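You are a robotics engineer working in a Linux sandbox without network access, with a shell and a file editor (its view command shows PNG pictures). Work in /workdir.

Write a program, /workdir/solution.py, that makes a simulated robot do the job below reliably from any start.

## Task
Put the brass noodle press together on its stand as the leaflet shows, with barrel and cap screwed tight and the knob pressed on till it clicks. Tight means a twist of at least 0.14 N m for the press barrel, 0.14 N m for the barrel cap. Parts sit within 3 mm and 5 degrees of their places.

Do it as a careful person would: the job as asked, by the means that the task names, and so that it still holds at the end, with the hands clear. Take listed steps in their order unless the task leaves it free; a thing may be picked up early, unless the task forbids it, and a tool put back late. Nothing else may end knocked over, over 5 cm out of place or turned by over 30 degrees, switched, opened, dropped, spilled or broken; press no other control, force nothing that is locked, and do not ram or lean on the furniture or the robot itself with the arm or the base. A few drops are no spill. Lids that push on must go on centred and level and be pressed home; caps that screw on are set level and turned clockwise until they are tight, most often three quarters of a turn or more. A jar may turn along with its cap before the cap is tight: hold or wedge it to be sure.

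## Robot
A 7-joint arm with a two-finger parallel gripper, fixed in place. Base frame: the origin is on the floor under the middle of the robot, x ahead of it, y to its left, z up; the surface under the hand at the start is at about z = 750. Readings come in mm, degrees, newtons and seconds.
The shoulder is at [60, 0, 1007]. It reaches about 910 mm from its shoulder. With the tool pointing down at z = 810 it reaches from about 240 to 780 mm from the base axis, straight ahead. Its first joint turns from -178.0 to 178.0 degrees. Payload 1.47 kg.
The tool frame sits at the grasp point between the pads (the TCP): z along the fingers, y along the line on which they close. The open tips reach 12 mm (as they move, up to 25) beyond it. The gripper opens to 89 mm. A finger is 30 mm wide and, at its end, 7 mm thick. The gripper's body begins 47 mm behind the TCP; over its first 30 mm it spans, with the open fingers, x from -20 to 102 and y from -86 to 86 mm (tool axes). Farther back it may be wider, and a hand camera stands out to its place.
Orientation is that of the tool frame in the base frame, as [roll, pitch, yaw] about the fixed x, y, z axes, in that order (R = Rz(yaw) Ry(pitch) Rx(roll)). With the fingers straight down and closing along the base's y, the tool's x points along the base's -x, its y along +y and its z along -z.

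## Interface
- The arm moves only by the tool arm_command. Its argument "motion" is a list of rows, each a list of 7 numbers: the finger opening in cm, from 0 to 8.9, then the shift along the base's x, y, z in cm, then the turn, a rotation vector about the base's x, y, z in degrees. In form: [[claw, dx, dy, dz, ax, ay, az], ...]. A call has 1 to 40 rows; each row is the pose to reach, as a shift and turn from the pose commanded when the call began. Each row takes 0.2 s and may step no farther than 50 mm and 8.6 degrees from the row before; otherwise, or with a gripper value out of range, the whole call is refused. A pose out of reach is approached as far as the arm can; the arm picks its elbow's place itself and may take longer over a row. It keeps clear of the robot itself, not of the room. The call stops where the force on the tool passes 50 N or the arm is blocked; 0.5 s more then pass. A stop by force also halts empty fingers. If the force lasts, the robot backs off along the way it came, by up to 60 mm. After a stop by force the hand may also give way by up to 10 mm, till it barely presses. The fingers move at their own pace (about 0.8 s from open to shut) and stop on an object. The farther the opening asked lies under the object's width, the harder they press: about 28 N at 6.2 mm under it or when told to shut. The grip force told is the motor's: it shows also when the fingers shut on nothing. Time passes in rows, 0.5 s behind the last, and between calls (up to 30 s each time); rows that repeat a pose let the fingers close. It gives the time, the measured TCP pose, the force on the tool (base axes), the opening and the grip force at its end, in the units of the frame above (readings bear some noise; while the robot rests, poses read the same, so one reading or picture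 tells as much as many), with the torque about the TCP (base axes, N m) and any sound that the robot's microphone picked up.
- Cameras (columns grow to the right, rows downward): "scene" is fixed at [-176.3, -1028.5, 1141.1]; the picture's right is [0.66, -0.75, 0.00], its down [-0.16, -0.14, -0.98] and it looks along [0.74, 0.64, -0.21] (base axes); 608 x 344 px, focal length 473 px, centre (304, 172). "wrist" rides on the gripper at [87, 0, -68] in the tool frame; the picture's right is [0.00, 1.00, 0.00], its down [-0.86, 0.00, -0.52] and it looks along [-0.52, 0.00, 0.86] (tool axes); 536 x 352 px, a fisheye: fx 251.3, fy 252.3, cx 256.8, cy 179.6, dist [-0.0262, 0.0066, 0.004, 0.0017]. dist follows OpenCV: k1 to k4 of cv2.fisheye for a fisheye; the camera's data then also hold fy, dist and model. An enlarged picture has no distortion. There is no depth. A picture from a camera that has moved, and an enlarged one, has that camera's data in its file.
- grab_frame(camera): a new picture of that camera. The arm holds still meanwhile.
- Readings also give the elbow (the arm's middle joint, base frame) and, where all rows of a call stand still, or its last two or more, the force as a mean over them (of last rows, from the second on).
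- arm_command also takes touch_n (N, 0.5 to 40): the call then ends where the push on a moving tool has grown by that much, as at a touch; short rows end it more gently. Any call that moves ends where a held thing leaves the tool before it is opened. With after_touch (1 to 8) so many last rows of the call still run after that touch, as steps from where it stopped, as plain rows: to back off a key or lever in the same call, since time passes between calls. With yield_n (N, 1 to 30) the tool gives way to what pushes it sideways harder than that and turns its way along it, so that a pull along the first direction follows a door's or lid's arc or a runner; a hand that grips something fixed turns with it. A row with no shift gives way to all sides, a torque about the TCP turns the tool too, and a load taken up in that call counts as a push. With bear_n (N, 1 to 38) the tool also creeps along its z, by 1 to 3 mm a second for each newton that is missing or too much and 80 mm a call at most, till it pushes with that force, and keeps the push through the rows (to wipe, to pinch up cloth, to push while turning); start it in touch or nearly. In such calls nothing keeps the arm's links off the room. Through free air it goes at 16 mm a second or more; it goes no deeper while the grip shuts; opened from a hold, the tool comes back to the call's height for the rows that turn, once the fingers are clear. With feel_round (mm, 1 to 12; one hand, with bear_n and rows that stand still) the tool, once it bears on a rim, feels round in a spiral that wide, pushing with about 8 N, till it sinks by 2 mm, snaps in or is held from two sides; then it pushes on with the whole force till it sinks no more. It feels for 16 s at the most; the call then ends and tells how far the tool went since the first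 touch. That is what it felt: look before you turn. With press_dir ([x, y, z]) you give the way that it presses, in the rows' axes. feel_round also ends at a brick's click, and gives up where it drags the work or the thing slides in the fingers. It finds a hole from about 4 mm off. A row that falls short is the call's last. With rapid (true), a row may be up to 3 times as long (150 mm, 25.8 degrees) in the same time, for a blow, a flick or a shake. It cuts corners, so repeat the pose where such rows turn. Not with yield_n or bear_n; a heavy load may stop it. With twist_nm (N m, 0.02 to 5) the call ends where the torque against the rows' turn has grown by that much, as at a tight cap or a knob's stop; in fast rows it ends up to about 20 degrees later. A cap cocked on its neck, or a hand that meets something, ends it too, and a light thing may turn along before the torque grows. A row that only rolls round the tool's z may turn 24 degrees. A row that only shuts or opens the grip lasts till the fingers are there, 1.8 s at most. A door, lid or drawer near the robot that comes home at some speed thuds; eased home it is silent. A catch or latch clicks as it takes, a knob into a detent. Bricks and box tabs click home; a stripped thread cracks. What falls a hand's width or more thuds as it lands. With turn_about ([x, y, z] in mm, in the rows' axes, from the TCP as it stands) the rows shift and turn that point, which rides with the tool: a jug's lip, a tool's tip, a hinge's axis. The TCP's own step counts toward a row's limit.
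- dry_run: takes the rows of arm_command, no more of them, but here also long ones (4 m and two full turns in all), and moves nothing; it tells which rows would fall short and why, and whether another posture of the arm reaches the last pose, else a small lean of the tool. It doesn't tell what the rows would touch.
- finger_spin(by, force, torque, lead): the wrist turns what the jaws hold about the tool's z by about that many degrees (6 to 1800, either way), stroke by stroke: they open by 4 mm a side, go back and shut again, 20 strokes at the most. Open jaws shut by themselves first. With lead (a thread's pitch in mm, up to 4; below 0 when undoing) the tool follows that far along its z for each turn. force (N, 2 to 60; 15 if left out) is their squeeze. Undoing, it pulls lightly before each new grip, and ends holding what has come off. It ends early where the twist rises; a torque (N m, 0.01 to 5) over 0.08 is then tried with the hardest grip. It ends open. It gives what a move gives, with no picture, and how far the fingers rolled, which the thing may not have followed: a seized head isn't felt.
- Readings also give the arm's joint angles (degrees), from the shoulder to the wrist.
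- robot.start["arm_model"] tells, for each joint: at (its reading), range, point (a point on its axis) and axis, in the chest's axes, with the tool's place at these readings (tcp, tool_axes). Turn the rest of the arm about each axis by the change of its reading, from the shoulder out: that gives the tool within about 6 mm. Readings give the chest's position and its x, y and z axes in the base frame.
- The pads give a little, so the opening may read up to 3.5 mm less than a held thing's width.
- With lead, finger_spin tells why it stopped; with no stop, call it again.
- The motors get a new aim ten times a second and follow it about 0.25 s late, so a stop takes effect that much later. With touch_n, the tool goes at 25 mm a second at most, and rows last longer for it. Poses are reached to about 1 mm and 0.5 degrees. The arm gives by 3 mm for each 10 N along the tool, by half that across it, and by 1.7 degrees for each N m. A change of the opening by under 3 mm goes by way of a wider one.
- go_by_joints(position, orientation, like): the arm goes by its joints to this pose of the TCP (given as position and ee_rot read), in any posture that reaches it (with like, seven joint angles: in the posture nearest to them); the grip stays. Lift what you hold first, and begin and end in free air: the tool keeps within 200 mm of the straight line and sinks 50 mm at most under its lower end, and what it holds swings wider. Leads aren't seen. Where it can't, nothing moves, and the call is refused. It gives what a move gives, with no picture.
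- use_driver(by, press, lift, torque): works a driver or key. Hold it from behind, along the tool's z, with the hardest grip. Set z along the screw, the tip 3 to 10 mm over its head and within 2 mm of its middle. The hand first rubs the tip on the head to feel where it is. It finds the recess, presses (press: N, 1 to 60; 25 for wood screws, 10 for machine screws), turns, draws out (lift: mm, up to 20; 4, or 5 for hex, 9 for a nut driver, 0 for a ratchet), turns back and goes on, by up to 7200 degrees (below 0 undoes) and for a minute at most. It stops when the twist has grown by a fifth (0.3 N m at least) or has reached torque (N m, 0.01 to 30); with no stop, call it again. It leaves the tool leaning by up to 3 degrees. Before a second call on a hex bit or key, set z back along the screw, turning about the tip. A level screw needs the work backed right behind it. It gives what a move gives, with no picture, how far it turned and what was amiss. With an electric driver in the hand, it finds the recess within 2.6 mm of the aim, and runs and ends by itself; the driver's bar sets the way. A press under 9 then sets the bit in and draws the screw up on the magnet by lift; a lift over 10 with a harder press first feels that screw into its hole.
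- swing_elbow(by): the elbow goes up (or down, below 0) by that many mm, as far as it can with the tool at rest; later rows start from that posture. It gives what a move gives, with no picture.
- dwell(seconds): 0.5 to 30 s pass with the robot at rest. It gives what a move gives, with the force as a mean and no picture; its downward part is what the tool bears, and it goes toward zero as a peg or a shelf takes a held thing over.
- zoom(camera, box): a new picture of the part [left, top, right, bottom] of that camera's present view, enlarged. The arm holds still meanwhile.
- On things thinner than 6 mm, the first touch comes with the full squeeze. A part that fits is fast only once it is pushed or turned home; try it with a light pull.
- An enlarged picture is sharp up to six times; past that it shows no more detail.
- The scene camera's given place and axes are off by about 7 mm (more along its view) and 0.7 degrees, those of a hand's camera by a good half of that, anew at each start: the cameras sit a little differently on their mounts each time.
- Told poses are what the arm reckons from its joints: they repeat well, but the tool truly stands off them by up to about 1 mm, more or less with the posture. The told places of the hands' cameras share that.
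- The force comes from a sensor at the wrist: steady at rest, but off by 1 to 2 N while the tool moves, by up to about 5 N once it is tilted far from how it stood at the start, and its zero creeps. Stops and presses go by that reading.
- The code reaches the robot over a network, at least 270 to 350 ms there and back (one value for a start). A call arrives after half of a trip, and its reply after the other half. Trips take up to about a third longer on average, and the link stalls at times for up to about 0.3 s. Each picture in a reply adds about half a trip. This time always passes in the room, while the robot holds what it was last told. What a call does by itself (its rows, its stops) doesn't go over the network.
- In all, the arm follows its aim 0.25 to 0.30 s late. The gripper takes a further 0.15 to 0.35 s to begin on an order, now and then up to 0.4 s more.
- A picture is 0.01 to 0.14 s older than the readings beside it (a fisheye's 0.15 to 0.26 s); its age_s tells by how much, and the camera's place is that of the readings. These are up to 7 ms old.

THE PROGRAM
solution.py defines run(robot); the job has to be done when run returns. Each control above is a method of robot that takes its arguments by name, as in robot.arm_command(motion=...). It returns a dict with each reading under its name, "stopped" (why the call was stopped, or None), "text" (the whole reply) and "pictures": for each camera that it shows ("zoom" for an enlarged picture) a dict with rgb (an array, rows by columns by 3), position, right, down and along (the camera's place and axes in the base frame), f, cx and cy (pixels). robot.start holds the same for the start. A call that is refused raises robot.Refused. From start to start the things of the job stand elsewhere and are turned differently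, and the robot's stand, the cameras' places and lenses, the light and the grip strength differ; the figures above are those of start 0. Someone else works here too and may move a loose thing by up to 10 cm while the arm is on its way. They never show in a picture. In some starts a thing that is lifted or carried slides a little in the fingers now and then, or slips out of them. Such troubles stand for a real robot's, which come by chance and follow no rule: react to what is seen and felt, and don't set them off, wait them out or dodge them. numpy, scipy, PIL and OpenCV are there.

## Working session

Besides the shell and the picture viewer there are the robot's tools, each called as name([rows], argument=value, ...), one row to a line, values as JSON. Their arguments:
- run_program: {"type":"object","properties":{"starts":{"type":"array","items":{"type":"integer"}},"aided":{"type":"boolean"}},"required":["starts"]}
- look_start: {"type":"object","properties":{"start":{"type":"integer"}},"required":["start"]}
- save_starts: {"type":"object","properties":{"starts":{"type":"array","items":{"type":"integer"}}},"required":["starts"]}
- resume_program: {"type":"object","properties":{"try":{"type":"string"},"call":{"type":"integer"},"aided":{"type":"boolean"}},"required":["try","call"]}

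Start 0 reads:
time_s: 0.0
position: [503.0, 11.3, 1014.6]
ee_rot: [179.9, 0.0, 180.0]
ft_force: [0.0, 0.0, 0.0]
moment: [0.0, 0.0, 0.0]
opening: 88.8
gripper_force: 0.1
joint angles: [89.9, -34.9, -71.6, 114.3, -33.4, 80.1, -151.5]
elbow: [110.0, -154.1, 1257.0]
chest position: [0.1, 0.0, 1007.0]
chest axes: [[1.0, -0.0002, 0.0], [0.0002, 1.0, 0.0], [0.0, 0.0, 1.0]]
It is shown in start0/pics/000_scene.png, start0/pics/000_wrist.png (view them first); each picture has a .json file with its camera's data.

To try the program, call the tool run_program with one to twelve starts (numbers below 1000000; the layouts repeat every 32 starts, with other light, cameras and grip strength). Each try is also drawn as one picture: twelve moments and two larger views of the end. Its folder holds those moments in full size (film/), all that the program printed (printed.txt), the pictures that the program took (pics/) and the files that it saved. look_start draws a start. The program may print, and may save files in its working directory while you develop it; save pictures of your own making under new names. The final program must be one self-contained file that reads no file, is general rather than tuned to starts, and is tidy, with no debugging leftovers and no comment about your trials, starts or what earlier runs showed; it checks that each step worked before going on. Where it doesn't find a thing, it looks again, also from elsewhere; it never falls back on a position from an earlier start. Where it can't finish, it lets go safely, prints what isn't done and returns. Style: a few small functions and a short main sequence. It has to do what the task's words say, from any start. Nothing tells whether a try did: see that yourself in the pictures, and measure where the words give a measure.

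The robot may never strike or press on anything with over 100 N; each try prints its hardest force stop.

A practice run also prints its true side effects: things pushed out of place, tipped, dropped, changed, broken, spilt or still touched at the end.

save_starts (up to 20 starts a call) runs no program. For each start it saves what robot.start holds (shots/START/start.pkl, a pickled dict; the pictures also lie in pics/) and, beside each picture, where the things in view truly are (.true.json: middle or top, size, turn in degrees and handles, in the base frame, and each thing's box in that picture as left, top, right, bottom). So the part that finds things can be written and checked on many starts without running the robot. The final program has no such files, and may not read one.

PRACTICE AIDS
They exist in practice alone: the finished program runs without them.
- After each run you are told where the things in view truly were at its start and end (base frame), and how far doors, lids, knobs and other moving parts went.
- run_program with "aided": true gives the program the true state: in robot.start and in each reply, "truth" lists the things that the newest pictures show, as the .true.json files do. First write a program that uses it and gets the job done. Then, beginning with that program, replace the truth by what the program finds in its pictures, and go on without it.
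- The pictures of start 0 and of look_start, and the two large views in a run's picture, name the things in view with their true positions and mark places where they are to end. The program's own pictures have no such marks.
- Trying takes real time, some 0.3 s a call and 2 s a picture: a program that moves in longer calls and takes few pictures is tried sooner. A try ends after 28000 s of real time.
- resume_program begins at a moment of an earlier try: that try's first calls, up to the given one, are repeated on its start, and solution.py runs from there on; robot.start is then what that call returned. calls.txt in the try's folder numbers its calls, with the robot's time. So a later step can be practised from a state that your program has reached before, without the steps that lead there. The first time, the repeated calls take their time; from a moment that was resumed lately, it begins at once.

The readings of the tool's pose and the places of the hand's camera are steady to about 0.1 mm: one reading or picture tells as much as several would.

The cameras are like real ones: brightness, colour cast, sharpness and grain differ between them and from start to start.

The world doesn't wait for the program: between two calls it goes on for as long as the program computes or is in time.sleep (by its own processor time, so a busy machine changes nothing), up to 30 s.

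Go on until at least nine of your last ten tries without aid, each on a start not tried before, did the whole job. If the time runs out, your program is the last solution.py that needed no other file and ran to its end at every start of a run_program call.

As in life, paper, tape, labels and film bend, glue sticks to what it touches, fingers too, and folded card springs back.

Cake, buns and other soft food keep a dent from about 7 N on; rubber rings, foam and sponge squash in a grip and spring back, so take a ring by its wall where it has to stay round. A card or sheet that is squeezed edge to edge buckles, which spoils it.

```bash
cd /workdir; ls -laR . | head -50; cat start0/pics/*.json
```

```text
.:
total 16
drwxr-xr-x  4 agent agent 4096 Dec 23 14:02 .
drwxr-xr-x 22 root  root  4096 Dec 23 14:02 ..
drwxr-xr-x  2 agent agent 4096 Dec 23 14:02 pics
drwxr-xr-x  3 agent agent 4096 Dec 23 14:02 start0

./pics:
total 8
drwxr-xr-x 2 agent agent 4096 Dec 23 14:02 .
drwxr-xr-x 4 agent agent 4096 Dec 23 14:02 ..

./start0:
total 12
drwxr-xr-x 3 agent agent 4096 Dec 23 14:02 .
drwxr-xr-x 4 agent agent 4096 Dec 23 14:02 ..
drwxr-xr-x 2 agent agent 4096 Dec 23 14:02 pics

./start0/pics:
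total 596
drwxr-xr-x 2 agent agent   4096 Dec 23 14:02 .
drwxr-xr-x 3 agent agent   4096 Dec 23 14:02 ..
-rw-r--r-- 1 agent agent    199 Jan  1  1970 000_scene.json
-rw-r--r-- 1 agent agent 329902 Jan  1  1970 000_scene.png
-rw-r--r-- 1 agent agent    266 Jan  1  1970 000_wrist.json
-rw-r--r-- 1 agent agent 258247 Jan  1  1970 000_wrist.png
{"position": [-176.3, -1028.5, 1141.1], "right": [0.6592, -0.7519, 0.0], "down": [-0.1571, -0.1377, -0.9779], "along": [0.7353, 0.6447, -0.2089], "f": 472.6, "cx": 304.0, "cy": 172.0, "age_s": 0.098}{"position": [416.7, 11.0, 1082.2], "right": [0.0015, 1.0, 0.0009], "down": [0.8554, -0.0018, 0.5181], "along": [0.5181, -0.0001, -0.8554], "f": 251.3, "cx": 256.8, "cy": 179.6, "fy": 252.3, "dist": [-0.0262, 0.0066, 0.004, 0.0017], "model": "fisheye", "age_s": 0.2}
```

View /workdir/start0/pics/000_scene.png

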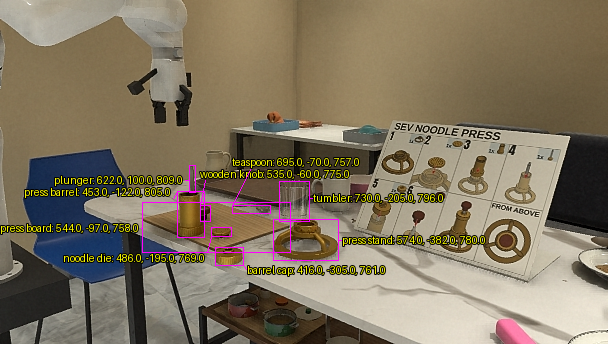

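View /workdir/start0/pics/000_wrist.png

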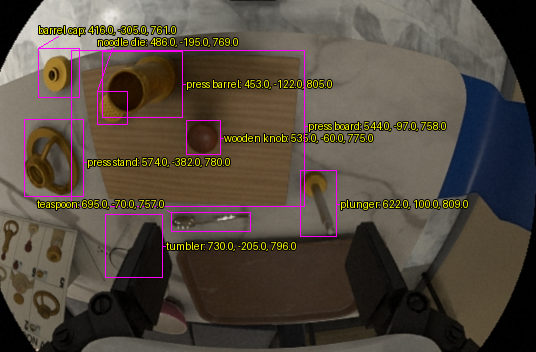

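```bash
cd /workdir; cat > solution.py <<'EOF'
from PIL import Image
def run(robot):
    print({k:v for k,v in robot.start.items() if k!='pictures'})
    for i,b in enumerate([[345,115,565,285],[370,120,470,190],[450,125,565,205],[345,170,450,260],[440,190,550,280],[170,160,260,240],[200,210,350,275]]):
        r=robot.zoom(camera='scene',box=b)
        Image.fromarray(r['pictures']['zoom']['rgb']).save(f'z{i}.png')
        print(r['text'])
EOF
nproc; free -g; python3 -c "import cv2,scipy,numpy;print(cv2.__version__,scipy.__version__,numpy.__version__)"; pip list 2>/dev/null
```

```text
2
               total        used        free      shared  buff/cache   available
Mem:               3           0           3           0           0           3
Swap:              0           0           0
4.12.0 1.16.1 2.3.5
```

run_program(starts=[0], aided=true)

```text
start 0: the program ran to its end; ended at 4 s after 7 calls; force stops 0; side effects: none; picture: runs/001_start0/film.png
truly, at the start (base frame, mm): press stand middle [574.0, -382.0, 780.0], turned 170.0 degrees; noodle die middle [486.0, -195.0, 769.0], turned -92.0 degrees; plunger middle [622.0, 100.0, 809.0], turned -87.0 degrees; press barrel middle [453.0, -122.0, 805.0], turned -172.0 degrees; barrel cap middle [416.0, -305.0, 761.0], turned 32.0 degrees; wooden knob middle [535.0, -60.0, 775.0], turned -109.0 degrees; press board middle [544.0, -97.0, 758.0], turned -92.0 degrees; teaspoon middle [695.0, -70.0, 757.0], turned -84.0 degrees; tumbler middle [730.0, -205.0, 796.0], turned -90.0 degrees
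truly, at the end (base frame, mm): press stand middle [574.0, -382.0, 780.0], turned 170.0 degrees; noodle die middle [486.0, -195.0, 769.0], turned -92.0 degrees; plunger middle [622.0, 100.0, 809.0], turned -87.0 degrees; press barrel middle [453.0, -122.0, 805.0], turned -172.0 degrees; barrel cap middle [416.0, -305.0, 761.0], turned 32.0 degrees; wooden knob middle [535.0, -60.0, 775.0], turned -109.0 degrees; press board middle [544.0, -97.0, 758.0], turned -92.0 degrees; teaspoon middle [695.0, -70.0, 757.0], turned -84.0 degrees; tumbler middle [730.0, -205.0, 796.0], turned -90.0 degrees
bow': [110.0, -154.1, 1257.0], 'chest position': [0.1, 0.0, 1007.0], 'chest axes': [[1.0, -0.0002, 0.0], [0.0002, 1.0, 0.0], [0.0, 0.0, 1.0]], 'truth': [{'name': 'press stand', 'centre': [574.0, -382.0, 780.0], 'size': [144.0, 144.0, 60.0], 'yaw': 170.0, 'tilt': 0, 'foot_top_z': [750.0, 810.0]}, {'name': 'noodle die', 'centre': [486.0, -195.0, 769.0], 'size': [45.0, 45.0, 6.0], 'yaw': -92.0, 'tilt': 0, 'foot_top_z': [766.0, 772.0]}, {'name': 'plunger', 'centre': [622.0, 100.0, 809.0], 'size': [40.0, 40.0, 118.0], 'yaw': -87.0, 'tilt': 0, 'foot_top_z': [750.0, 868.0]}, {'name': 'press barrel', 'centre': [453.0, -122.0, 805.0], 'size': [63.0, 63.0, 95.0], 'yaw': -172.0, 'tilt': 0, 'foot_top_z': [758.0, 853.0]}, {'name': 'barrel cap', 'centre': [416.0, -305.0, 761.0], 'size': [57.0, 57.0, 23.0], 'yaw': 32.0, 'tilt': 0, 'foot_top_z': [750.0, 773.0]}, {'name': 'wooden knob', 'centre': [535.0, -60.0, 775.0], 'size': [42.0, 42.0, 35.0], 'yaw': -109.0, 'tilt': 0, 'foot_top_z': [758.0, 793.0]}, {'name': 'press board', 'centre': [544.0, -97.0, 758.0], 'size': [320.0, 230.0, 16.0], 'yaw': -92.0, 'tilt': 0, 'foot_top_z': [750.0, 766.0]}, {'name': 'teaspoon', 'centre': [695.0, -70.0, 757.0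], 'size': [140.0, 29.0, 14.0], 'yaw': -84.0, 'tilt': 0, 'foot_top_z': [750.0, 764.0], 'handles': [[693.0, -51.0, 757.0]]}, {'name': 'tumbler', 'centre': [730.0, -205.0, 796.0], 'size': [80.0, 78.0, 92.0], 'yaw': -90.0, 'tilt': 0, 'foot_top_z': [750.0, 842.0]}], 'arm_model': {'at': [89.91, -34.93, -71.58, 114.28, -33.42, 80.05, -151.47], 'range': [[-175.0, 175.0], [-116.0, 118.0], [-175.0, 175.0], [-3.0, 181.0], [-175.0, 175.0], [-95.0, 178.0], [-175.0, 175.0]], 'point': [[60.0, 0.0, 0.0], [60.0, 0.0, 0.0], [59.7, -167.8, 240.2], [109.6, -154.2, 249.7], [436.2, -25.4, 254.4], [436.2, -25.4, 254.4], [503.0, 11.0, 157.5]], 'axis': [[0.0, 0.0, 1.0], [-1.0, 0.0015, 0.0], [-0.0009, -0.5726, 0.8198], [-0.3149, 0.7783, 0.5432], [0.8655, 0.4704, -0.1722], [-0.4774, 0.8787, 0.0008], [0.0001, 0.001, -1.0]], 'slides': [False, False, False, False, False, False, False], 'tcp': [503.0, 11.1, 7.7], 'tool_axes': [[-1.0, 0.0002, -0.0001], [0.0002, 1.0, 0.001], [0.0001, 0.001, -1.0]]}}
2.02 times; it has an f, cx and cy of its own
4.91 times; it has an f, cx and cy of its own
4.30 times; it has an f, cx and cy of its own
3.82 times; it has an f, cx and cy of its own
3.82 times; it has an f, cx and cy of its own
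4.30 times; it has an f, cx and cy of its own
4.05 times; it has an f, cx and cy of its own
```

save_starts(starts=[0,1,2,3,4,5,6,7,8,9,10,11,12,13,14,15])

```text
shots/0: start.pkl, pics/000_scene.true.json, pics/000_wrist.true.json
shots/1: start.pkl, pics/000_scene.true.json, pics/000_wrist.true.json
shots/2: start.pkl, pics/000_scene.true.json, pics/000_wrist.true.json
shots/3: start.pkl, pics/000_scene.true.json, pics/000_wrist.true.json
shots/4: start.pkl, pics/000_scene.true.json, pics/000_wrist.true.json
shots/5: start.pkl, pics/000_scene.true.json, pics/000_wrist.true.json
shots/6: start.pkl, pics/000_scene.true.json, pics/000_wrist.true.json
shots/7: start.pkl, pics/000_scene.true.json, pics/000_wrist.true.json
shots/8: start.pkl, pics/000_scene.true.json, pics/000_wrist.true.json
shots/9: start.pkl, pics/000_scene.true.json, pics/000_wrist.true.json
shots/10: start.pkl, pics/000_scene.true.json, pics/000_wrist.true.json
shots/11: start.pkl, pics/000_scene.true.json, pics/000_wrist.true.json
shots/12: start.pkl, pics/000_scene.true.json, pics/000_wrist.true.json
shots/13: start.pkl, pics/000_scene.true.json, pics/000_wrist.true.json
shots/14: start.pkl, pics/000_scene.true.json, pics/000_wrist.true.json
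shots/15: start.pkl, pics/000_scene.true.json, pics/000_wrist.true.json
```

```bash
cd /workdir; ls -R runs/001_start0 shots/1; cat runs/001_start0/printed.txt | head -c 2500; echo; cat runs/001_start0/calls.txt; cat shots/1/pics/000_scene.true.json
```

```text
runs/001_start0:
calls.txt
film
film.png
pics
printed.txt
solution.py
z0.png
z1.png
z2.png
z3.png
z4.png
z5.png
z6.png

runs/001_start0/film:
00_0s.png
01_0s.png
02_0s.png
03_0s.png
04_0s.png
05_0s.png
06_4s.png
07_4s.png
08_4s.png
09_4s.png
10_4s.png
11_4s.png

runs/001_start0/pics:
000_scene.json
000_scene.png
000_wrist.json
000_wrist.png
001_zoom.json
001_zoom.png
002_zoom.json
002_zoom.png
003_zoom.json
003_zoom.png
004_zoom.json
004_zoom.png
005_zoom.json
005_zoom.png
006_zoom.json
006_zoom.png
007_zoom.json
007_zoom.png

shots/1:
pics
start.pkl

shots/1/pics:
000_scene.json
000_scene.png
000_scene.true.json
000_wrist.json
000_wrist.png
000_wrist.true.json
{'stopped': None, 'text': 'time_s: 0.0\nposition: [503.0, 11.3, 1014.6]\nee_rot: [179.9, 0.0, 180.0]\nft_force: [0.0, 0.0, 0.0]\nmoment: [0.0, 0.0, 0.0]\nopening: 88.8\ngripper_force: 0.1\njoint angles: [89.9, -34.9, -71.6, 114.3, -33.4, 80.1, -151.5]\nelbow: [110.0, -154.1, 1257.0]\nchest position: [0.1, 0.0, 1007.0]\nchest axes: [[1.0, -0.0002, 0.0], [0.0002, 1.0, 0.0], [0.0, 0.0, 1.0]]', 'time_s': 0.0, 'position': [503.0, 11.3, 1014.6], 'ee_rot': [179.9, 0.0, 180.0], 'ft_force': [0.0, 0.0, 0.0], 'moment': [0.0, 0.0, 0.0], 'opening': 88.8, 'gripper_force': 0.1, 'joint angles': [89.9, -34.9, -71.6, 114.3, -33.4, 80.1, -151.5], 'elbow': [110.0, -154.1, 1257.0], 'chest position': [0.1, 0.0, 1007.0], 'chest axes': [[1.0, -0.0002, 0.0], [0.0002, 1.0, 0.0], [0.0, 0.0, 1.0]], 'truth': [{'name': 'press stand', 'centre': [574.0, -382.0, 780.0], 'size': [144.0, 144.0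, 60.0], 'yaw': 170.0, 'tilt': 0, 'foot_top_z': [750.0, 810.0]}, {'name': 'noodle die', 'centre': [486.0, -195.0, 769.0], 'size': [45.0, 45.0, 6.0], 'yaw': -92.0, 'tilt': 0, 'foot_top_z': [766.0, 772.0]}, {'name': 'plunger', 'centre': [622.0, 100.0, 809.0], 'size': [40.0, 40.0, 118.0], 'yaw': -87.0, 'tilt': 0, 'foot_top_z': [750.0, 868.0]}, {'name': 'press barrel', 'centre': [453.0, -122.0, 805.0], 'size': [63.0, 63.0, 95.0], 'yaw': -172.0, 'tilt': 0, 'foot_top_z': [758.0, 853.0]}, {'name': 'barrel cap', 'centre': [416.0, -305.0, 761.0], 'size': [57.0, 57.0, 23.0], 'yaw': 32.0, 'tilt': 0, 'foot_top_z': [750.0, 773.0]}, {'name': 'wooden knob', 'centre': [535.0, -60.0, 775.0], 'size': [42.0, 42.0, 35.0], 'yaw': -109.0, 'tilt': 0, 'foot_top_z': [758.0, 793.0]}, {'name': 'press board', 'centre': [544.0, -97.0, 758.0], 'size': [320.0, 230.0, 16.0], 'yaw': -92.0, 'tilt': 0, 'foot_top_z': [750.0, 766.0]}, {'name': 'teaspoon', 'centre': [695.0, -70.0, 757.0], 'size': [140.0, 29.0, 14.0], 'yaw': -84.0, 'tilt': 0, 'foot_top_z': [750.0, 764.0], 'handles': [[693.0, -51.0, 757.0]]}, {'name': 'tumbler', 'centre': [730.0, -205.0, 796.0], 'size': [80.0, 78.0, 92.0], 'yaw': -90.0, 'tilt': 0, 'foot_top_z': [750.0, 842.0]}], 'arm_model': {'at': [89.91, -34.93, -71.58, 114.28, -33.42, 80.05, -151.47], 'range': [[-175.0, 175.0], [-116.0, 118.0], [-175.0, 175.0], [-3.0, 181.0], [-175.0, 175.0], [-95.0, 178.0], [-175.0, 175.0]], 'point': [[60.0, 0.0, 0.0], [60.0, 0.0, 0.0], [59.7, -167.8, 240.2], [109.6, -154.2, 249.7], [436.2, -25.4, 254.4], [436.2, -25.4, 254.4], [503.0, 11.0, 157.5]], 'axis': [[0.0, 0.0, 1.0], [-1.0, 0.00
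1 0.2 s zoom
2 0.8 s zoom
3 1.4 s zoom
4 2.0 s zoom
5 2.6 s zoom
6 3.2 s zoom
7 3.8 s zoom
{"time_s": 0.0, "things": [{"name": "press stand", "centre": [573.0, -392.0, 780.0], "size": [144.0, 144.0, 60.0], "yaw": 23.0, "tilt": 0, "foot_top_z": [750.0, 810.0], "box": [333, 164, 388, 199]}, {"name": "noodle die", "centre": [487.0, -139.0, 769.0], "size": [45.0, 45.0, 6.0], "yaw": -89.0, "tilt": 0, "foot_top_z": [766.0, 772.0], "box": [317, 217, 338, 229]}, {"name": "plunger", "centre": [552.0, 214.0, 763.0], "size": [40.0, 40.0, 118.0], "yaw": 36.0, "tilt": 98, "foot_top_z": [732.0, 795.0], "box": [141, 256, 206, 305]}, {"name": "press barrel", "centre": [572.0, -167.0, 805.0], "size": [63.0, 63.0, 95.0], "yaw": 123.0, "tilt": 0, "foot_top_z": [758.0, 853.0], "box": [292, 171, 320, 218]}, {"name": "barrel cap", "centre": [466.0, -60.0, 769.0], "size": [57.0, 57.0, 23.0], "yaw": 46.0, "tilt": 0, "foot_top_z": [758.0, 781.0], "box": [298, 230, 327, 251]}, {"name": "wooden knob", "centre": [556.0, -40.0, 775.0], "size": [42.0, 42.0, 35.0], "yaw": -53.0, "tilt": 0, "foot_top_z": [758.0, 793.0], "box": [263, 217, 283, 236]}, {"name": "press board", "centre": [540.0, -38.0, 758.0], "size": [320.0, 230.0, 16.0], "yaw": -89.0, "tilt": 0, "foot_top_z": [750.0, 766.0], "box": [181, 200, 366, 294]}]}
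```

View /workdir/runs/001_start0/z0.png

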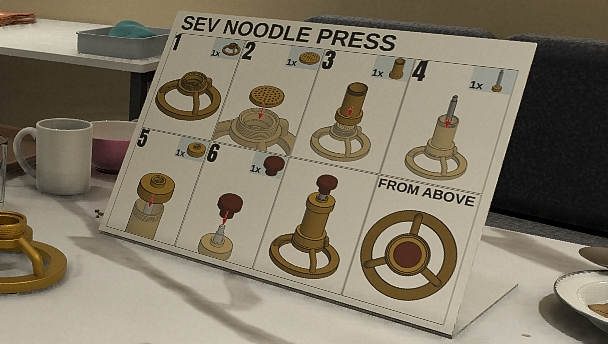

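```bash
cd /workdir; cat > mont.py <<'EOF'
import sys
from PIL import Image, ImageDraw
def mont(files,out,cols=2,scale=1.0):
    ims=[Image.open(f).convert('RGB') for f in files]
    ims=[i.resize((int(i.width*scale),int(i.height*scale)),Image.LANCZOS) for i in ims]
    w=max(i.width for i in ims);h=max(i.height for i in ims)
    rows=(len(ims)+cols-1)//cols
    M=Image.new('RGB',(w*cols,h*rows))
    d=ImageDraw.Draw(M)
    for k,i in enumerate(ims):
        M.paste(i,((k%cols)*w,(k//cols)*h)); d.text(((k%cols)*w+3,(k//cols)*h+3),files[k][-40:],fill=(0,255,255))
    M.save(out)
if __name__=='__main__':
    mont(sys.argv[4:],sys.argv[1],int(sys.argv[2]),float(sys.argv[3]))
EOF
python3 mont.py pics/m.png 2 1.5 runs/001_start0/z[1-6].png
python3 - <<'EOF'
import json
for s in range(16):
    T={}
    for c in ('scene','wrist'):
        for t in json.load(open(f'shots/{s}/pics/000_{c}.true.json'))['things']:
            T.setdefault(t['name'],t).setdefault('in',[]).append(c[0])
    print(s, json.load(open(f'shots/{s}/pics/000_scene.json'))['position'])
    for n,t in T.items(): print('   ',n,t['centre'],t['size'],t['yaw'],t['tilt'],t['foot_top_z'],t['in'])
EOF
```

```text
0 [-176.3, -1028.5, 1141.1]
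    press stand [574.0, -382.0, 780.0] [144.0, 144.0, 60.0] 170.0 0 [750.0, 810.0] ['s', 'w']
    noodle die [486.0, -195.0, 769.0] [45.0, 45.0, 6.0] -92.0 0 [766.0, 772.0] ['s', 'w']
    plunger [622.0, 100.0, 809.0] [40.0, 40.0, 118.0] -87.0 0 [750.0, 868.0] ['s', 'w']
    press barrel [453.0, -122.0, 805.0] [63.0, 63.0, 95.0] -172.0 0 [758.0, 853.0] ['s', 'w']
    barrel cap [416.0, -305.0, 761.0] [57.0, 57.0, 23.0] 32.0 0 [750.0, 773.0] ['s', 'w']
    wooden knob [535.0, -60.0, 775.0] [42.0, 42.0, 35.0] -109.0 0 [758.0, 793.0] ['s', 'w']
    press board [544.0, -97.0, 758.0] [320.0, 230.0, 16.0] -92.0 0 [750.0, 766.0] ['s', 'w']
    teaspoon [695.0, -70.0, 757.0] [140.0, 29.0, 14.0] -84.0 0 [750.0, 764.0] ['s', 'w']
    tumbler [730.0, -205.0, 796.0] [80.0, 78.0, 92.0] -90.0 0 [750.0, 842.0] ['s', 'w']
1 [-69.3, 597.1, 1214.1]
    press stand [573.0, -392.0, 780.0] [144.0, 144.0, 60.0] 23.0 0 [750.0, 810.0] ['s', 'w']
    noodle die [487.0, -139.0, 769.0] [45.0, 45.0, 6.0] -89.0 0 [766.0, 772.0] ['s', 'w']
    plunger [552.0, 214.0, 763.0] [40.0, 40.0, 118.0] 36.0 98 [732.0, 795.0] ['s', 'w']
    press barrel [572.0, -167.0, 805.0] [63.0, 63.0, 95.0] 123.0 0 [758.0, 853.0] ['s', 'w']
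    barrel cap [466.0, -60.0, 769.0] [57.0, 57.0, 23.0] 46.0 0 [758.0, 781.0] ['s', 'w']
    wooden knob [556.0, -40.0, 775.0] [42.0, 42.0, 35.0] -53.0 0 [758.0, 793.0] ['s', 'w']
    press board [540.0, -38.0, 758.0] [320.0, 230.0, 16.0] -89.0 0 [750.0, 766.0] ['s', 'w']
2 [-44.3, -897.2, 1115.8]
    press stand [681.0, -251.0, 780.0] [144.0, 144.0, 60.0] 80.0 0 [750.0, 810.0] ['s', 'w']
    noodle die [603.0, -40.0, 769.0] [45.0, 45.0, 6.0] -90.0 0 [766.0, 772.0] ['s', 'w']
    plunger [707.0, 38.0, 817.0] [40.0, 40.0, 118.0] 69.0 0 [758.0, 876.0] ['s', 'w']
    press barrel [702.0, 242.0, 802.0] [63.0, 63.0, 95.0] -48.0 10 [748.0, 857.0] ['s', 'w']
    barrel cap [573.0, 200.0, 769.0] [57.0, 57.0, 23.0] -144.0 0 [758.0, 781.0] ['s', 'w']
    wooden knob [709.0, 127.0, 775.0] [42.0, 42.0, 35.0] 95.0 0 [758.0, 793.0] ['s', 'w']
    press board [658.0, 60.0, 758.0] [320.0, 230.0, 16.0] -90.0 0 [750.0, 766.0] ['s', 'w']
3 [283.1, 562.0, 1192.9]
    press stand [662.0, -394.0, 780.0] [144.0, 144.0, 60.0] -121.0 0 [750.0, 810.0] ['s', 'w']
    noodle die [603.0, -140.0, 769.0] [45.0, 45.0, 6.0] -90.0 0 [766.0, 772.0] ['s', 'w']
    plunger [563.0, 82.0, 817.0] [40.0, 40.0, 118.0] -6.0 0 [758.0, 876.0] ['s', 'w']
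    press barrel [578.0, -227.0, 802.0] [63.0, 63.0, 95.0] 178.0 9 [750.0, 854.0] ['s', 'w']
    barrel cap [645.0, -39.0, 769.0] [57.0, 57.0, 23.0] -66.0 0 [758.0, 781.0] ['s', 'w']
    wooden knob [571.0, -47.0, 775.0] [42.0, 42.0, 35.0] -171.0 0 [758.0, 793.0] ['s', 'w']
    press board [658.0, -40.0, 758.0] [320.0, 230.0, 16.0] -90.0 0 [750.0, 766.0] ['s', 'w']
    teaspoon [795.0, -20.0, 757.0] [140.0, 29.0, 14.0] -84.0 0 [750.0, 764.0] ['s', 'w']
4 [-3.0, -1040.7, 1084.3]
    press stand [559.0, -245.0, 780.0] [144.0, 144.0, 60.0] 86.0 0 [750.0, 810.0] ['s', 'w']
    noodle die [553.0, -90.0, 769.0] [45.0, 45.0, 6.0] -90.0 0 [766.0, 772.0] ['s', 'w']
    plunger [685.0, -275.0, 809.0] [40.0, 40.0, 118.0] 43.0 0 [750.0, 868.0] ['s', 'w']
    press barrel [698.0, -160.0, 803.0] [63.0, 63.0, 95.0] 89.0 13 [748.0, 858.0] ['s', 'w']
    barrel cap [486.0, -12.0, 768.0] [57.0, 57.0, 23.0] -97.0 14 [749.0, 787.0] ['s', 'w']
    wooden knob [600.0, 60.0, 775.0] [42.0, 42.0, 35.0] 100.0 0 [758.0, 793.0] ['s', 'w']
    press board [608.0, 10.0, 758.0] [320.0, 230.0, 16.0] -90.0 0 [750.0, 766.0] ['s', 'w']
    tumbler [780.0, -105.0, 796.0] [80.0, 78.0, 92.0] -90.0 0 [750.0, 842.0] ['s', 'w']
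5 [166.7, -1118.4, 1146.0]
    press stand [571.0, -315.0, 780.0] [144.0, 144.0, 60.0] -7.0 0 [750.0, 810.0] ['s', 'w']
    noodle die [553.0, -90.0, 769.0] [45.0, 45.0, 6.0] -90.0 0 [766.0, 772.0] ['s', 'w']
    plunger [563.0, -189.0, 809.0] [40.0, 40.0, 118.0] 90.0 0 [750.0, 868.0] ['s', 'w']
    press barrel [538.0, 166.0, 805.0] [63.0, 63.0, 95.0] -30.0 0 [758.0, 853.0] ['s', 'w']
    barrel cap [526.0, 64.0, 769.0] [57.0, 57.0, 23.0] -168.0 0 [758.0, 781.0] ['s', 'w']
    wooden knob [647.0, 125.0, 775.0] [42.0, 42.0, 35.0] -99.0 0 [758.0, 793.0] ['s', 'w']
6 [-3.0, -1475.9, 1306.4]
    press stand [525.0, -442.0, 780.0] [144.0, 144.0, 60.0] -4.0 0 [750.0, 810.0] ['s', 'w']
    noodle die [453.0, -190.0, 769.0] [45.0, 45.0, 6.0] -90.0 0 [766.0, 772.0] ['s', 'w']
    plunger [539.0, 66.0, 817.0] [40.0, 40.0, 118.0] 18.0 0 [758.0, 876.0] ['s', 'w']
    press barrel [595.0, -305.0, 797.0] [63.0, 63.0, 95.0] -15.0 0 [750.0, 845.0] ['s', 'w']
    barrel cap [496.0, -81.0, 769.0] [57.0, 57.0, 23.0] -134.0 0 [758.0, 781.0] ['s', 'w']
    wooden knob [401.0, 15.0, 775.0] [42.0, 42.0, 35.0] -166.0 0 [758.0, 793.0] ['s', 'w']
7 [-126.8, -927.8, 1265.6]
    press stand [520.0, -404.0, 780.0] [144.0, 144.0, 60.0] -166.0 0 [750.0, 810.0] ['s', 'w']
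    noodle die [445.0, -127.0, 769.0] [45.0, 45.0, 6.0] -91.0 0 [766.0, 772.0] ['s', 'w']
    plunger [527.0, -21.0, 817.0] [40.0, 40.0, 118.0] -112.0 0 [758.0, 876.0] ['s', 'w']
    press barrel [522.0, -181.0, 805.0] [63.0, 63.0, 95.0] -114.0 0 [758.0, 853.0] ['s', 'w']
    barrel cap [528.0, 154.0, 766.0] [57.0, 57.0, 23.0] 69.0 9 [749.0, 783.0] ['s', 'w']
    wooden knob [407.0, -60.0, 775.0] [42.0, 42.0, 35.0] -105.0 0 [758.0, 793.0] ['s', 'w']
    press board [502.0, -28.0, 758.0] [320.0, 230.0, 16.0] -91.0 0 [750.0, 766.0] ['s', 'w']
    tumbler [680.0, -155.0, 796.0] [80.0, 78.0, 92.0] -90.0 0 [750.0, 842.0] ['s', 'w']
8 [-373.8, 719.4, 1338.2]
    press stand [591.0, -323.0, 780.0] [144.0, 144.0, 60.0] -14.0 0 [750.0, 810.0] ['s', 'w']
    noodle die [503.0, -90.0, 769.0] [45.0, 45.0, 6.0] -90.0 0 [766.0, 772.0] ['s', 'w']
    plunger [529.0, 239.0, 809.0] [40.0, 40.0, 118.0] -145.0 0 [750.0, 868.0] ['s', 'w']
    press barrel [423.0, 24.0, 802.0] [63.0, 63.0, 95.0] -56.0 11 [747.0, 858.0] ['s', 'w']
    barrel cap [624.0, 21.0, 769.0] [57.0, 57.0, 23.0] -87.0 0 [758.0, 781.0] ['s', 'w']
    wooden knob [523.0, 110.0, 775.0] [42.0, 42.0, 35.0] -105.0 0 [758.0, 793.0] ['s', 'w']
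    press board [558.0, 10.0, 758.0] [320.0, 230.0, 16.0] -90.0 0 [750.0, 766.0] ['s', 'w']
    teaspoon [695.0, 30.0, 757.0] [140.0, 29.0, 14.0] -84.0 0 [750.0, 764.0] ['s', 'w']
    tumbler [730.0, -105.0, 796.0] [80.0, 78.0, 92.0] -90.0 0 [750.0, 842.0] ['s', 'w']
9 [323.8, -1193.7, 1153.2]
    press stand [621.0, -337.0, 780.0] [144.0, 144.0, 60.0] 38.0 0 [750.0, 810.0] ['s', 'w']
    noodle die [503.0, -90.0, 769.0] [45.0, 45.0, 6.0] -90.0 0 [766.0, 772.0] ['s', 'w']
    plunger [617.0, 104.0, 817.0] [40.0, 40.0, 118.0] -2.0 0 [758.0, 876.0] ['s', 'w']
    press barrel [600.0, -38.0, 805.0] [63.0, 63.0, 95.0] -80.0 0 [758.0, 853.0] ['s', 'w']
    barrel cap [430.0, 1.0, 767.0] [57.0, 57.0, 23.0] 1.0 12 [750.0, 784.0] ['s', 'w']
    wooden knob [484.0, 133.0, 775.0] [42.0, 42.0, 35.0] -50.0 0 [758.0, 793.0] ['s', 'w']
    press board [558.0, 10.0, 758.0] [320.0, 230.0, 16.0] -90.0 0 [750.0, 766.0] ['s', 'w']
    tumbler [730.0, -105.0, 796.0] [80.0, 78.0, 92.0] -90.0 0 [750.0, 842.0] ['s', 'w']
10 [89.8, -1051.8, 1207.1]
    press stand [583.0, -292.0, 780.0] [144.0, 144.0, 60.0] -30.0 0 [750.0, 810.0] ['s', 'w']
    noodle die [493.0, -46.0, 769.0] [45.0, 45.0, 6.0] -91.0 0 [766.0, 772.0] ['s', 'w']
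    plunger [562.0, -188.0, 770.0] [40.0, 40.0, 118.0] -2.0 90 [746.0, 793.0] ['s', 'w']
    press barrel [471.0, 35.0, 805.0] [63.0, 63.0, 95.0] -103.0 0 [758.0, 853.0] ['s', 'w']
    barrel cap [429.0, 120.0, 768.0] [57.0, 57.0, 23.0] -86.0 15 [749.0, 787.0] ['s', 'w']
    wooden knob [464.0, -174.0, 767.0] [42.0, 42.0, 35.0] 36.0 180 [750.0, 785.0] ['s', 'w']
    press board [550.0, 54.0, 758.0] [320.0, 230.0, 16.0] -91.0 0 [750.0, 766.0] ['s', 'w']
    tumbler [730.0, -55.0, 796.0] [80.0, 78.0, 92.0] -90.0 0 [750.0, 842.0] ['s', 'w']
11 [19.5, -1124.8, 1298.0]
    press stand [515.0, -437.0, 780.0] [144.0, 144.0, 60.0] 106.0 0 [750.0, 810.0] ['s', 'w']
    noodle die [503.0, -190.0, 769.0] [45.0, 45.0, 6.0] -90.0 0 [766.0, 772.0] ['s', 'w']
    plunger [584.0, -135.0, 817.0] [40.0, 40.0, 118.0] 16.0 0 [758.0, 876.0] ['s', 'w']
    press barrel [674.0, -366.0, 797.0] [63.0, 63.0, 95.0] 60.0 0 [750.0, 845.0] ['s', 'w']
    barrel cap [432.0, -51.0, 767.0] [57.0, 57.0, 23.0] -142.0 13 [747.0, 787.0] ['s', 'w']
    wooden knob [422.0, -195.0, 767.0] [42.0, 42.0, 35.0] -49.0 0 [750.0, 785.0] ['s', 'w']
12 [-128.8, 572.9, 1189.0]
    press stand [605.0, -271.0, 780.0] [144.0, 144.0, 60.0] -156.0 0 [750.0, 810.0] ['s', 'w']
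    noodle die [503.0, -40.0, 769.0] [45.0, 45.0, 6.0] -90.0 0 [766.0, 772.0] ['s', 'w']
    plunger [538.0, 162.0, 817.0] [40.0, 40.0, 118.0] 9.0 0 [758.0, 876.0] ['s', 'w']
    press barrel [461.0, -128.0, 802.0] [63.0, 63.0, 95.0] 77.0 9 [749.0, 854.0] ['s', 'w']
    barrel cap [453.0, 161.0, 769.0] [57.0, 57.0, 23.0] 126.0 0 [758.0, 781.0] ['s', 'w']
    wooden knob [623.0, 251.0, 768.0] [42.0, 42.0, 35.0] -9.0 63 [741.0, 796.0] ['s', 'w']
13 [-8.5, -1384.2, 1261.0]
    press stand [520.0, -313.0, 780.0] [144.0, 144.0, 60.0] 37.0 0 [750.0, 810.0] ['s', 'w']
    noodle die [499.0, -92.0, 769.0] [45.0, 45.0, 6.0] -88.0 0 [766.0, 772.0] ['s', 'w']
    plunger [638.0, -237.0, 763.0] [40.0, 40.0, 118.0] 35.0 98 [732.0, 795.0] ['s', 'w']
    press barrel [732.0, -223.0, 797.0] [63.0, 63.0, 95.0] -37.0 0 [750.0, 845.0] ['s', 'w']
    barrel cap [488.0, -10.0, 769.0] [57.0, 57.0, 23.0] -82.0 0 [758.0, 781.0] ['s', 'w']
    wooden knob [560.0, 237.0, 767.0] [42.0, 42.0, 35.0] -145.0 180 [750.0, 785.0] ['s', 'w']
14 [85.0, 608.9, 1298.9]
    press stand [568.0, -336.0, 780.0] [144.0, 144.0, 60.0] -108.0 0 [750.0, 810.0] ['s', 'w']
    noodle die [445.0, -86.0, 769.0] [45.0, 45.0, 6.0] -88.0 0 [766.0, 772.0] ['s', 'w']
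    plunger [547.0, -32.0, 817.0] [40.0, 40.0, 118.0] 115.0 0 [758.0, 876.0] ['s', 'w']
    press barrel [576.0, -154.0, 804.0] [63.0, 63.0, 95.0] -7.0 15 [749.0, 859.0] ['s', 'w']
    barrel cap [475.0, 193.0, 766.0] [57.0, 57.0, 23.0] 33.0 11 [748.0, 785.0] ['s', 'w']
    wooden knob [451.0, -187.0, 767.0] [42.0, 42.0, 35.0] -84.0 0 [750.0, 785.0] ['s', 'w']
    press board [496.0, 16.0, 758.0] [320.0, 230.0, 16.0] -88.0 0 [750.0, 766.0] ['s', 'w']
    tumbler [680.0, -105.0, 796.0] [80.0, 78.0, 92.0] -90.0 0 [750.0, 842.0] ['s', 'w']
    teaspoon [645.0, 30.0, 757.0] [140.0, 29.0, 14.0] -84.0 0 [750.0, 764.0] ['s', 'w']
15 [-189.8, -1015.6, 1136.7]
    press stand [517.0, -333.0, 780.0] [144.0, 144.0, 60.0] 71.0 0 [750.0, 810.0] ['s', 'w']
    noodle die [444.0, -140.0, 769.0] [45.0, 45.0, 6.0] -88.0 0 [766.0, 772.0] ['s', 'w']
    plunger [558.0, 111.0, 817.0] [40.0, 40.0, 118.0] -144.0 0 [758.0, 876.0] ['s', 'w']
    press barrel [529.0, -170.0, 805.0] [63.0, 63.0, 95.0] -153.0 0 [758.0, 853.0] ['s', 'w']
    barrel cap [404.0, 6.0, 769.0] [57.0, 57.0, 23.0] 160.0 0 [758.0, 781.0] ['s', 'w']
    wooden knob [517.0, 37.0, 775.0] [42.0, 42.0, 35.0] 91.0 0 [758.0, 793.0] ['s', 'w']
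    press board [496.0, -39.0, 758.0] [320.0, 230.0, 16.0] -88.0 0 [750.0, 766.0] ['s', 'w']
    tumbler [680.0, -155.0, 796.0] [80.0, 78.0, 92.0] -90.0 0 [750.0, 842.0] ['s', 'w']
```

View /workdir/pics/m.png

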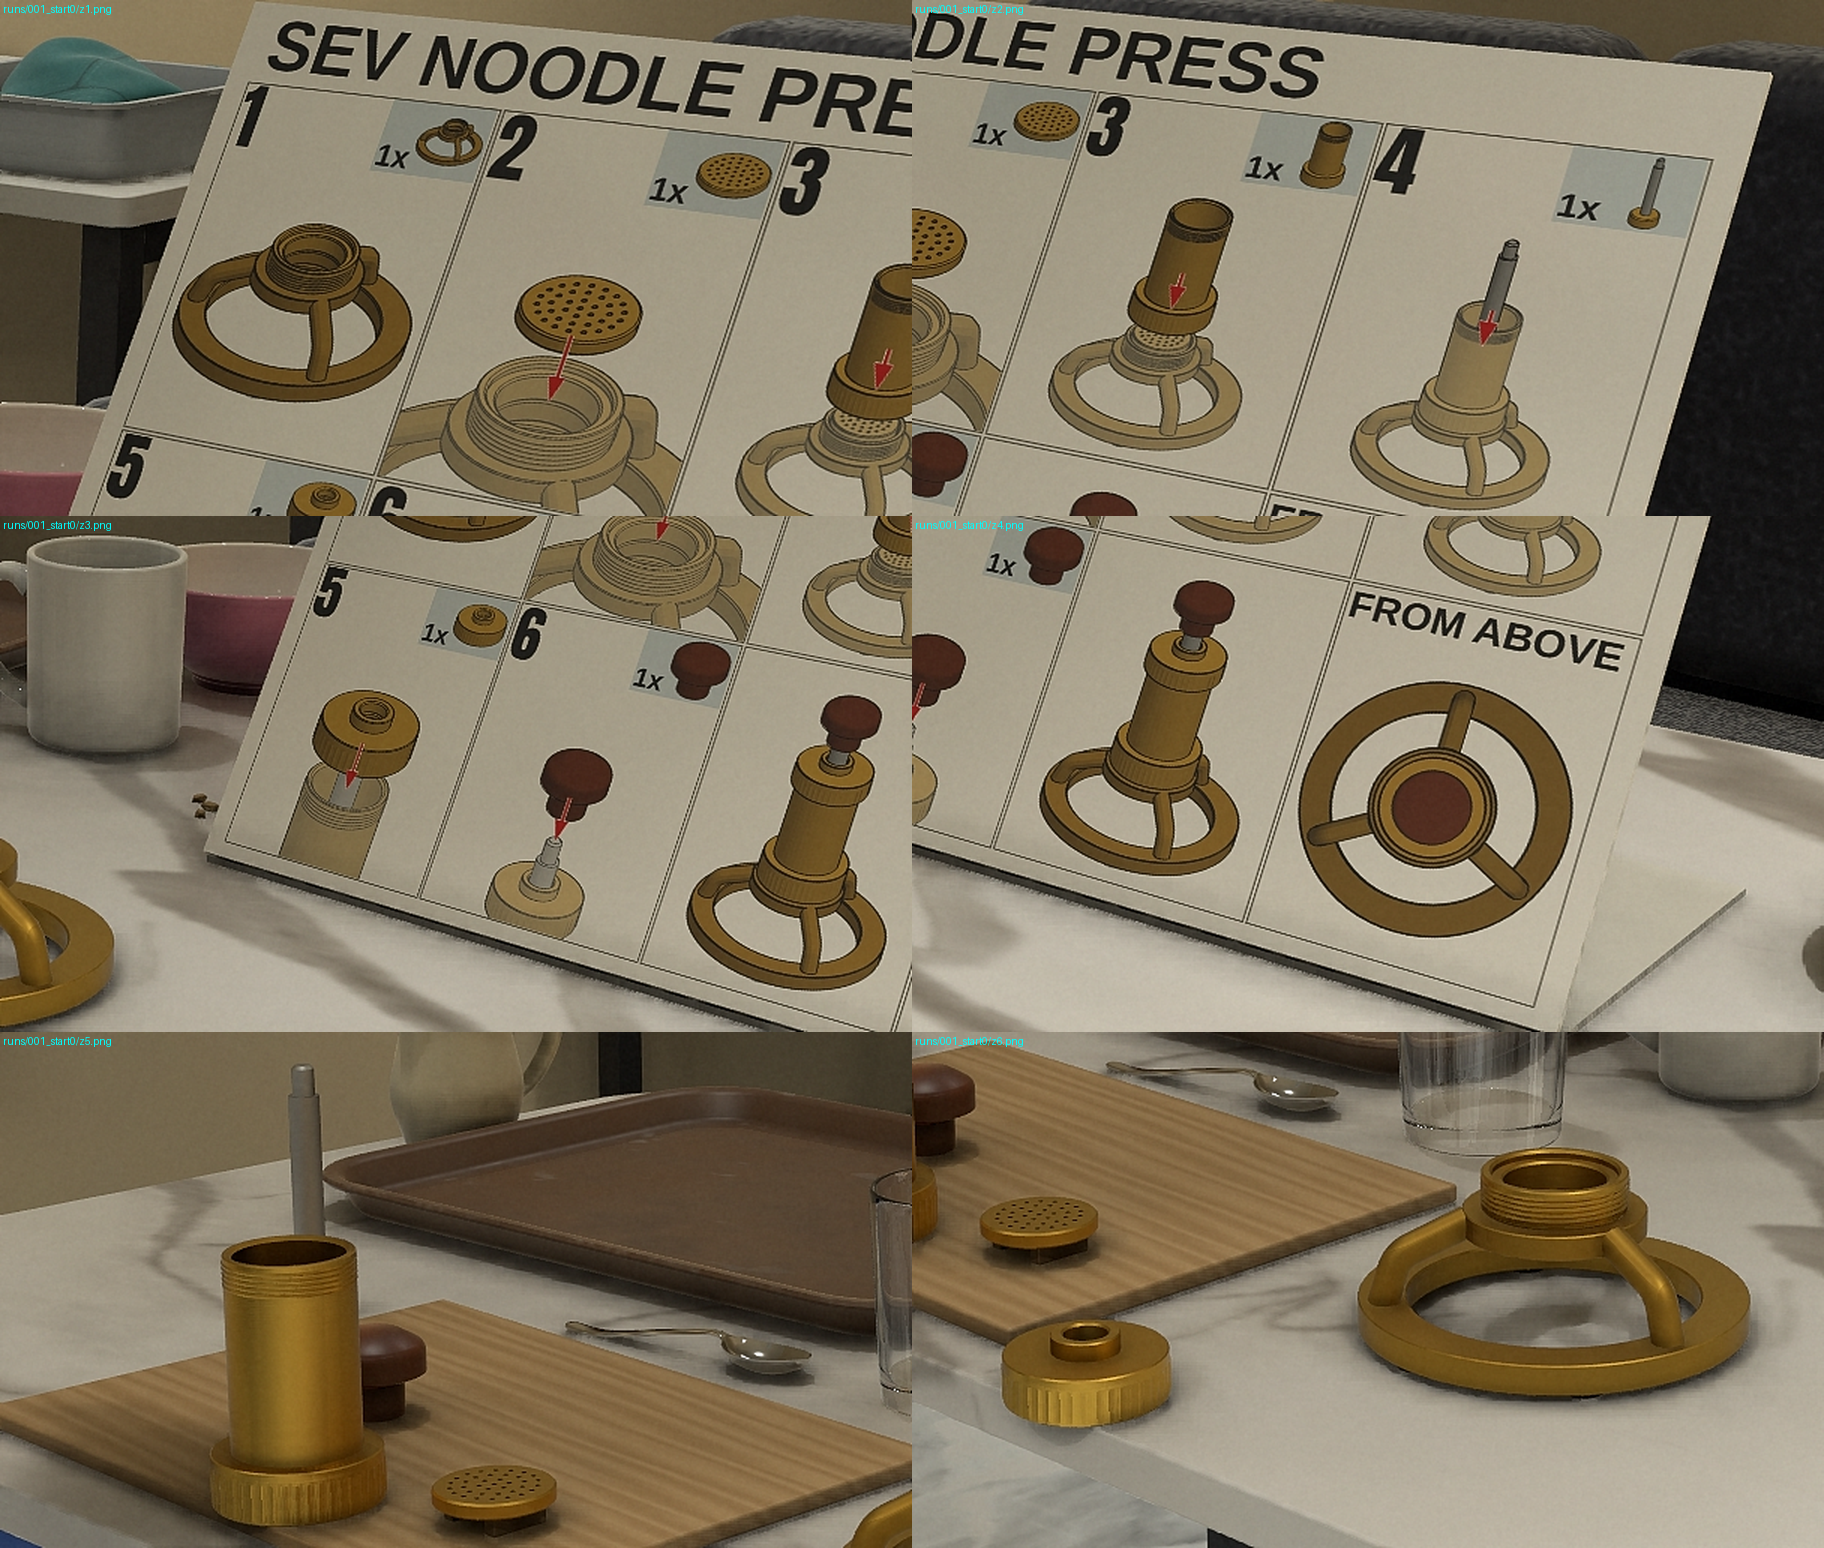

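```bash
cd /workdir; python3 mont.py pics/m.png 3 1.2 $(for i in 1 2 3 4 5 6 7 8 9 10 11 12 13 14 15; do echo shots/$i/pics/000_wrist.png; done); python3 mont.py pics/m2.png 3 1.0 $(for i in 1 2 3 4 5 6 7 8 9 10 11 12 13 14 15; do echo shots/$i/pics/000_scene.png; done)
python3 - <<'EOF'
import pickle
for s in range(16):
    d=pickle.load(open(f'shots/{s}/start.pkl','rb'))
    w=d['pictures']['wrist']; c=d['pictures']['scene']
    print(s,d['position'],d['ee_rot'],d['joint angles'],d['chest position'],w['f'],w['cx'],w['cy'],w['rgb'].shape,c['f'],c['rgb'].shape)
print(w.keys())
EOF
```

```text
0 [503.0, 11.3, 1014.6] [179.9, 0.0, 180.0] [89.9, -34.9, -71.6, 114.3, -33.4, 80.1, -151.5] [0.1, 0.0, 1007.0] 251.3 256.8 179.6 (352, 536, 3) 472.6 (344, 608, 3)
1 [375.1, 112.1, 1113.3] [180.0, 0.0, -180.0] [71.6, -36.0, -35.0, 117.6, -19.7, 93.0, -139.0] [-0.2, -0.0, 1006.9] 251.3 256.8 179.6 (352, 536, 3) 472.6 (344, 608, 3)
2 [460.3, 210.3, 1078.2] [180.0, 0.0, 180.0] [27.7, -5.2, 0.0, 104.4, 0.0, 80.8, -152.3] [0.1, 0.1, 1006.9] 251.3 256.8 179.6 (352, 536, 3) 472.6 (344, 608, 3)
3 [449.6, -108.4, 1026.9] [-180.0, 0.1, 179.9] [-42.6, -15.8, 24.0, 122.0, 6.7, 72.7, 158.6] [-0.1, -0.2, 1007.0] 251.3 256.8 179.6 (352, 536, 3) 472.6 (344, 608, 3)
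4 [456.6, -277.2, 1007.5] [180.0, 0.1, -179.9] [-31.9, 1.3, -3.1, 108.7, 0.1, 69.9, 144.9] [-0.0, -0.1, 1007.0] 251.3 256.8 179.6 (352, 536, 3) 472.6 (344, 608, 3)
5 [249.9, -431.2, 1058.4] [180.0, 0.0, 180.0] [-65.6, -1.6, -0.6, 103.8, 0.0, 77.9, 113.8] [0.0, 0.1, 1007.0] 251.3 256.8 179.6 (352, 536, 3) 472.6 (344, 608, 3)
6 [271.2, -373.6, 1050.1] [180.0, 0.0, -179.9] [-60.1, -9.8, -0.4, 113.8, 0.0, 75.9, 119.4] [-0.2, -0.0, 1007.0] 251.3 256.8 179.6 (352, 536, 3) 472.6 (344, 608, 3)
7 [394.1, -242.6, 1092.5] [-180.0, 0.0, 179.9] [-39.9, -12.6, 3.4, 109.6, 0.8, 82.9, 143.4] [0.1, -0.1, 1007.0] 251.3 256.8 179.6 (352, 536, 3) 472.6 (344, 608, 3)
8 [475.2, 71.0, 1021.9] [179.9, 0.1, 179.9] [91.4, -35.9, -64.9, 117.7, -32.5, 80.9, -142.8] [0.0, 0.0, 1007.0] 251.3 256.8 179.6 (352, 536, 3) 472.6 (344, 608, 3)
9 [447.4, -190.3, 1100.0] [-180.0, 0.0, 180.0] [-47.7, -9.3, 19.4, 104.5, 3.1, 84.3, 151.2] [-0.0, 0.1, 1006.8] 251.3 256.8 179.6 (352, 536, 3) 472.6 (344, 608, 3)
10 [430.5, -181.6, 1071.6] [180.0, 0.1, 179.9] [-38.6, -13.3, 11.0, 113.5, 2.6, 79.5, 151.7] [-0.1, -0.1, 1007.0] 251.3 256.8 179.6 (352, 536, 3) 472.6 (344, 608, 3)
11 [275.9, -423.4, 1019.6] [-179.9, 0.0, -180.0] [-62.1, -0.6, -0.8, 108.9, 0.0, 71.6, 117.0] [0.1, 0.0, 1007.0] 251.3 256.8 179.6 (352, 536, 3) 472.6 (344, 608, 3)
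12 [319.1, -329.8, 1102.6] [-180.0, 0.0, -179.9] [-52.5, -11.0, 0.5, 106.5, 0.1, 84.6, 128.0] [-0.1, 0.0, 1006.9] 251.3 256.8 179.6 (352, 536, 3) 472.6 (344, 608, 3)
13 [254.1, -311.0, 1067.9] [179.9, 0.0, 179.9] [-55.3, -21.9, -2.3, 121.9, -0.8, 80.0, 122.8] [-0.0, 0.0, 1007.0] 251.3 256.8 179.6 (352, 536, 3) 472.6 (344, 608, 3)
14 [427.1, -178.1, 1028.7] [-180.0, 0.0, -180.0] [-43.4, -14.2, 15.7, 121.0, 4.0, 72.7, 150.6] [0.0, -0.1, 1006.9] 251.3 256.8 179.6 (352, 536, 3) 418.6 (344, 608, 3)
15 [307.2, -231.3, 1012.5] [180.0, 0.1, 179.9] [-45.2, -27.3, 1.8, 135.3, 0.9, 71.9, 136.1] [-0.1, -0.1, 1006.9] 251.3 256.8 179.6 (352, 536, 3) 472.6 (344, 608, 3)
dict_keys(['position', 'right', 'down', 'along', 'f', 'cx', 'cy', 'fy', 'dist', 'model', 'age_s', 'rgb'])
```

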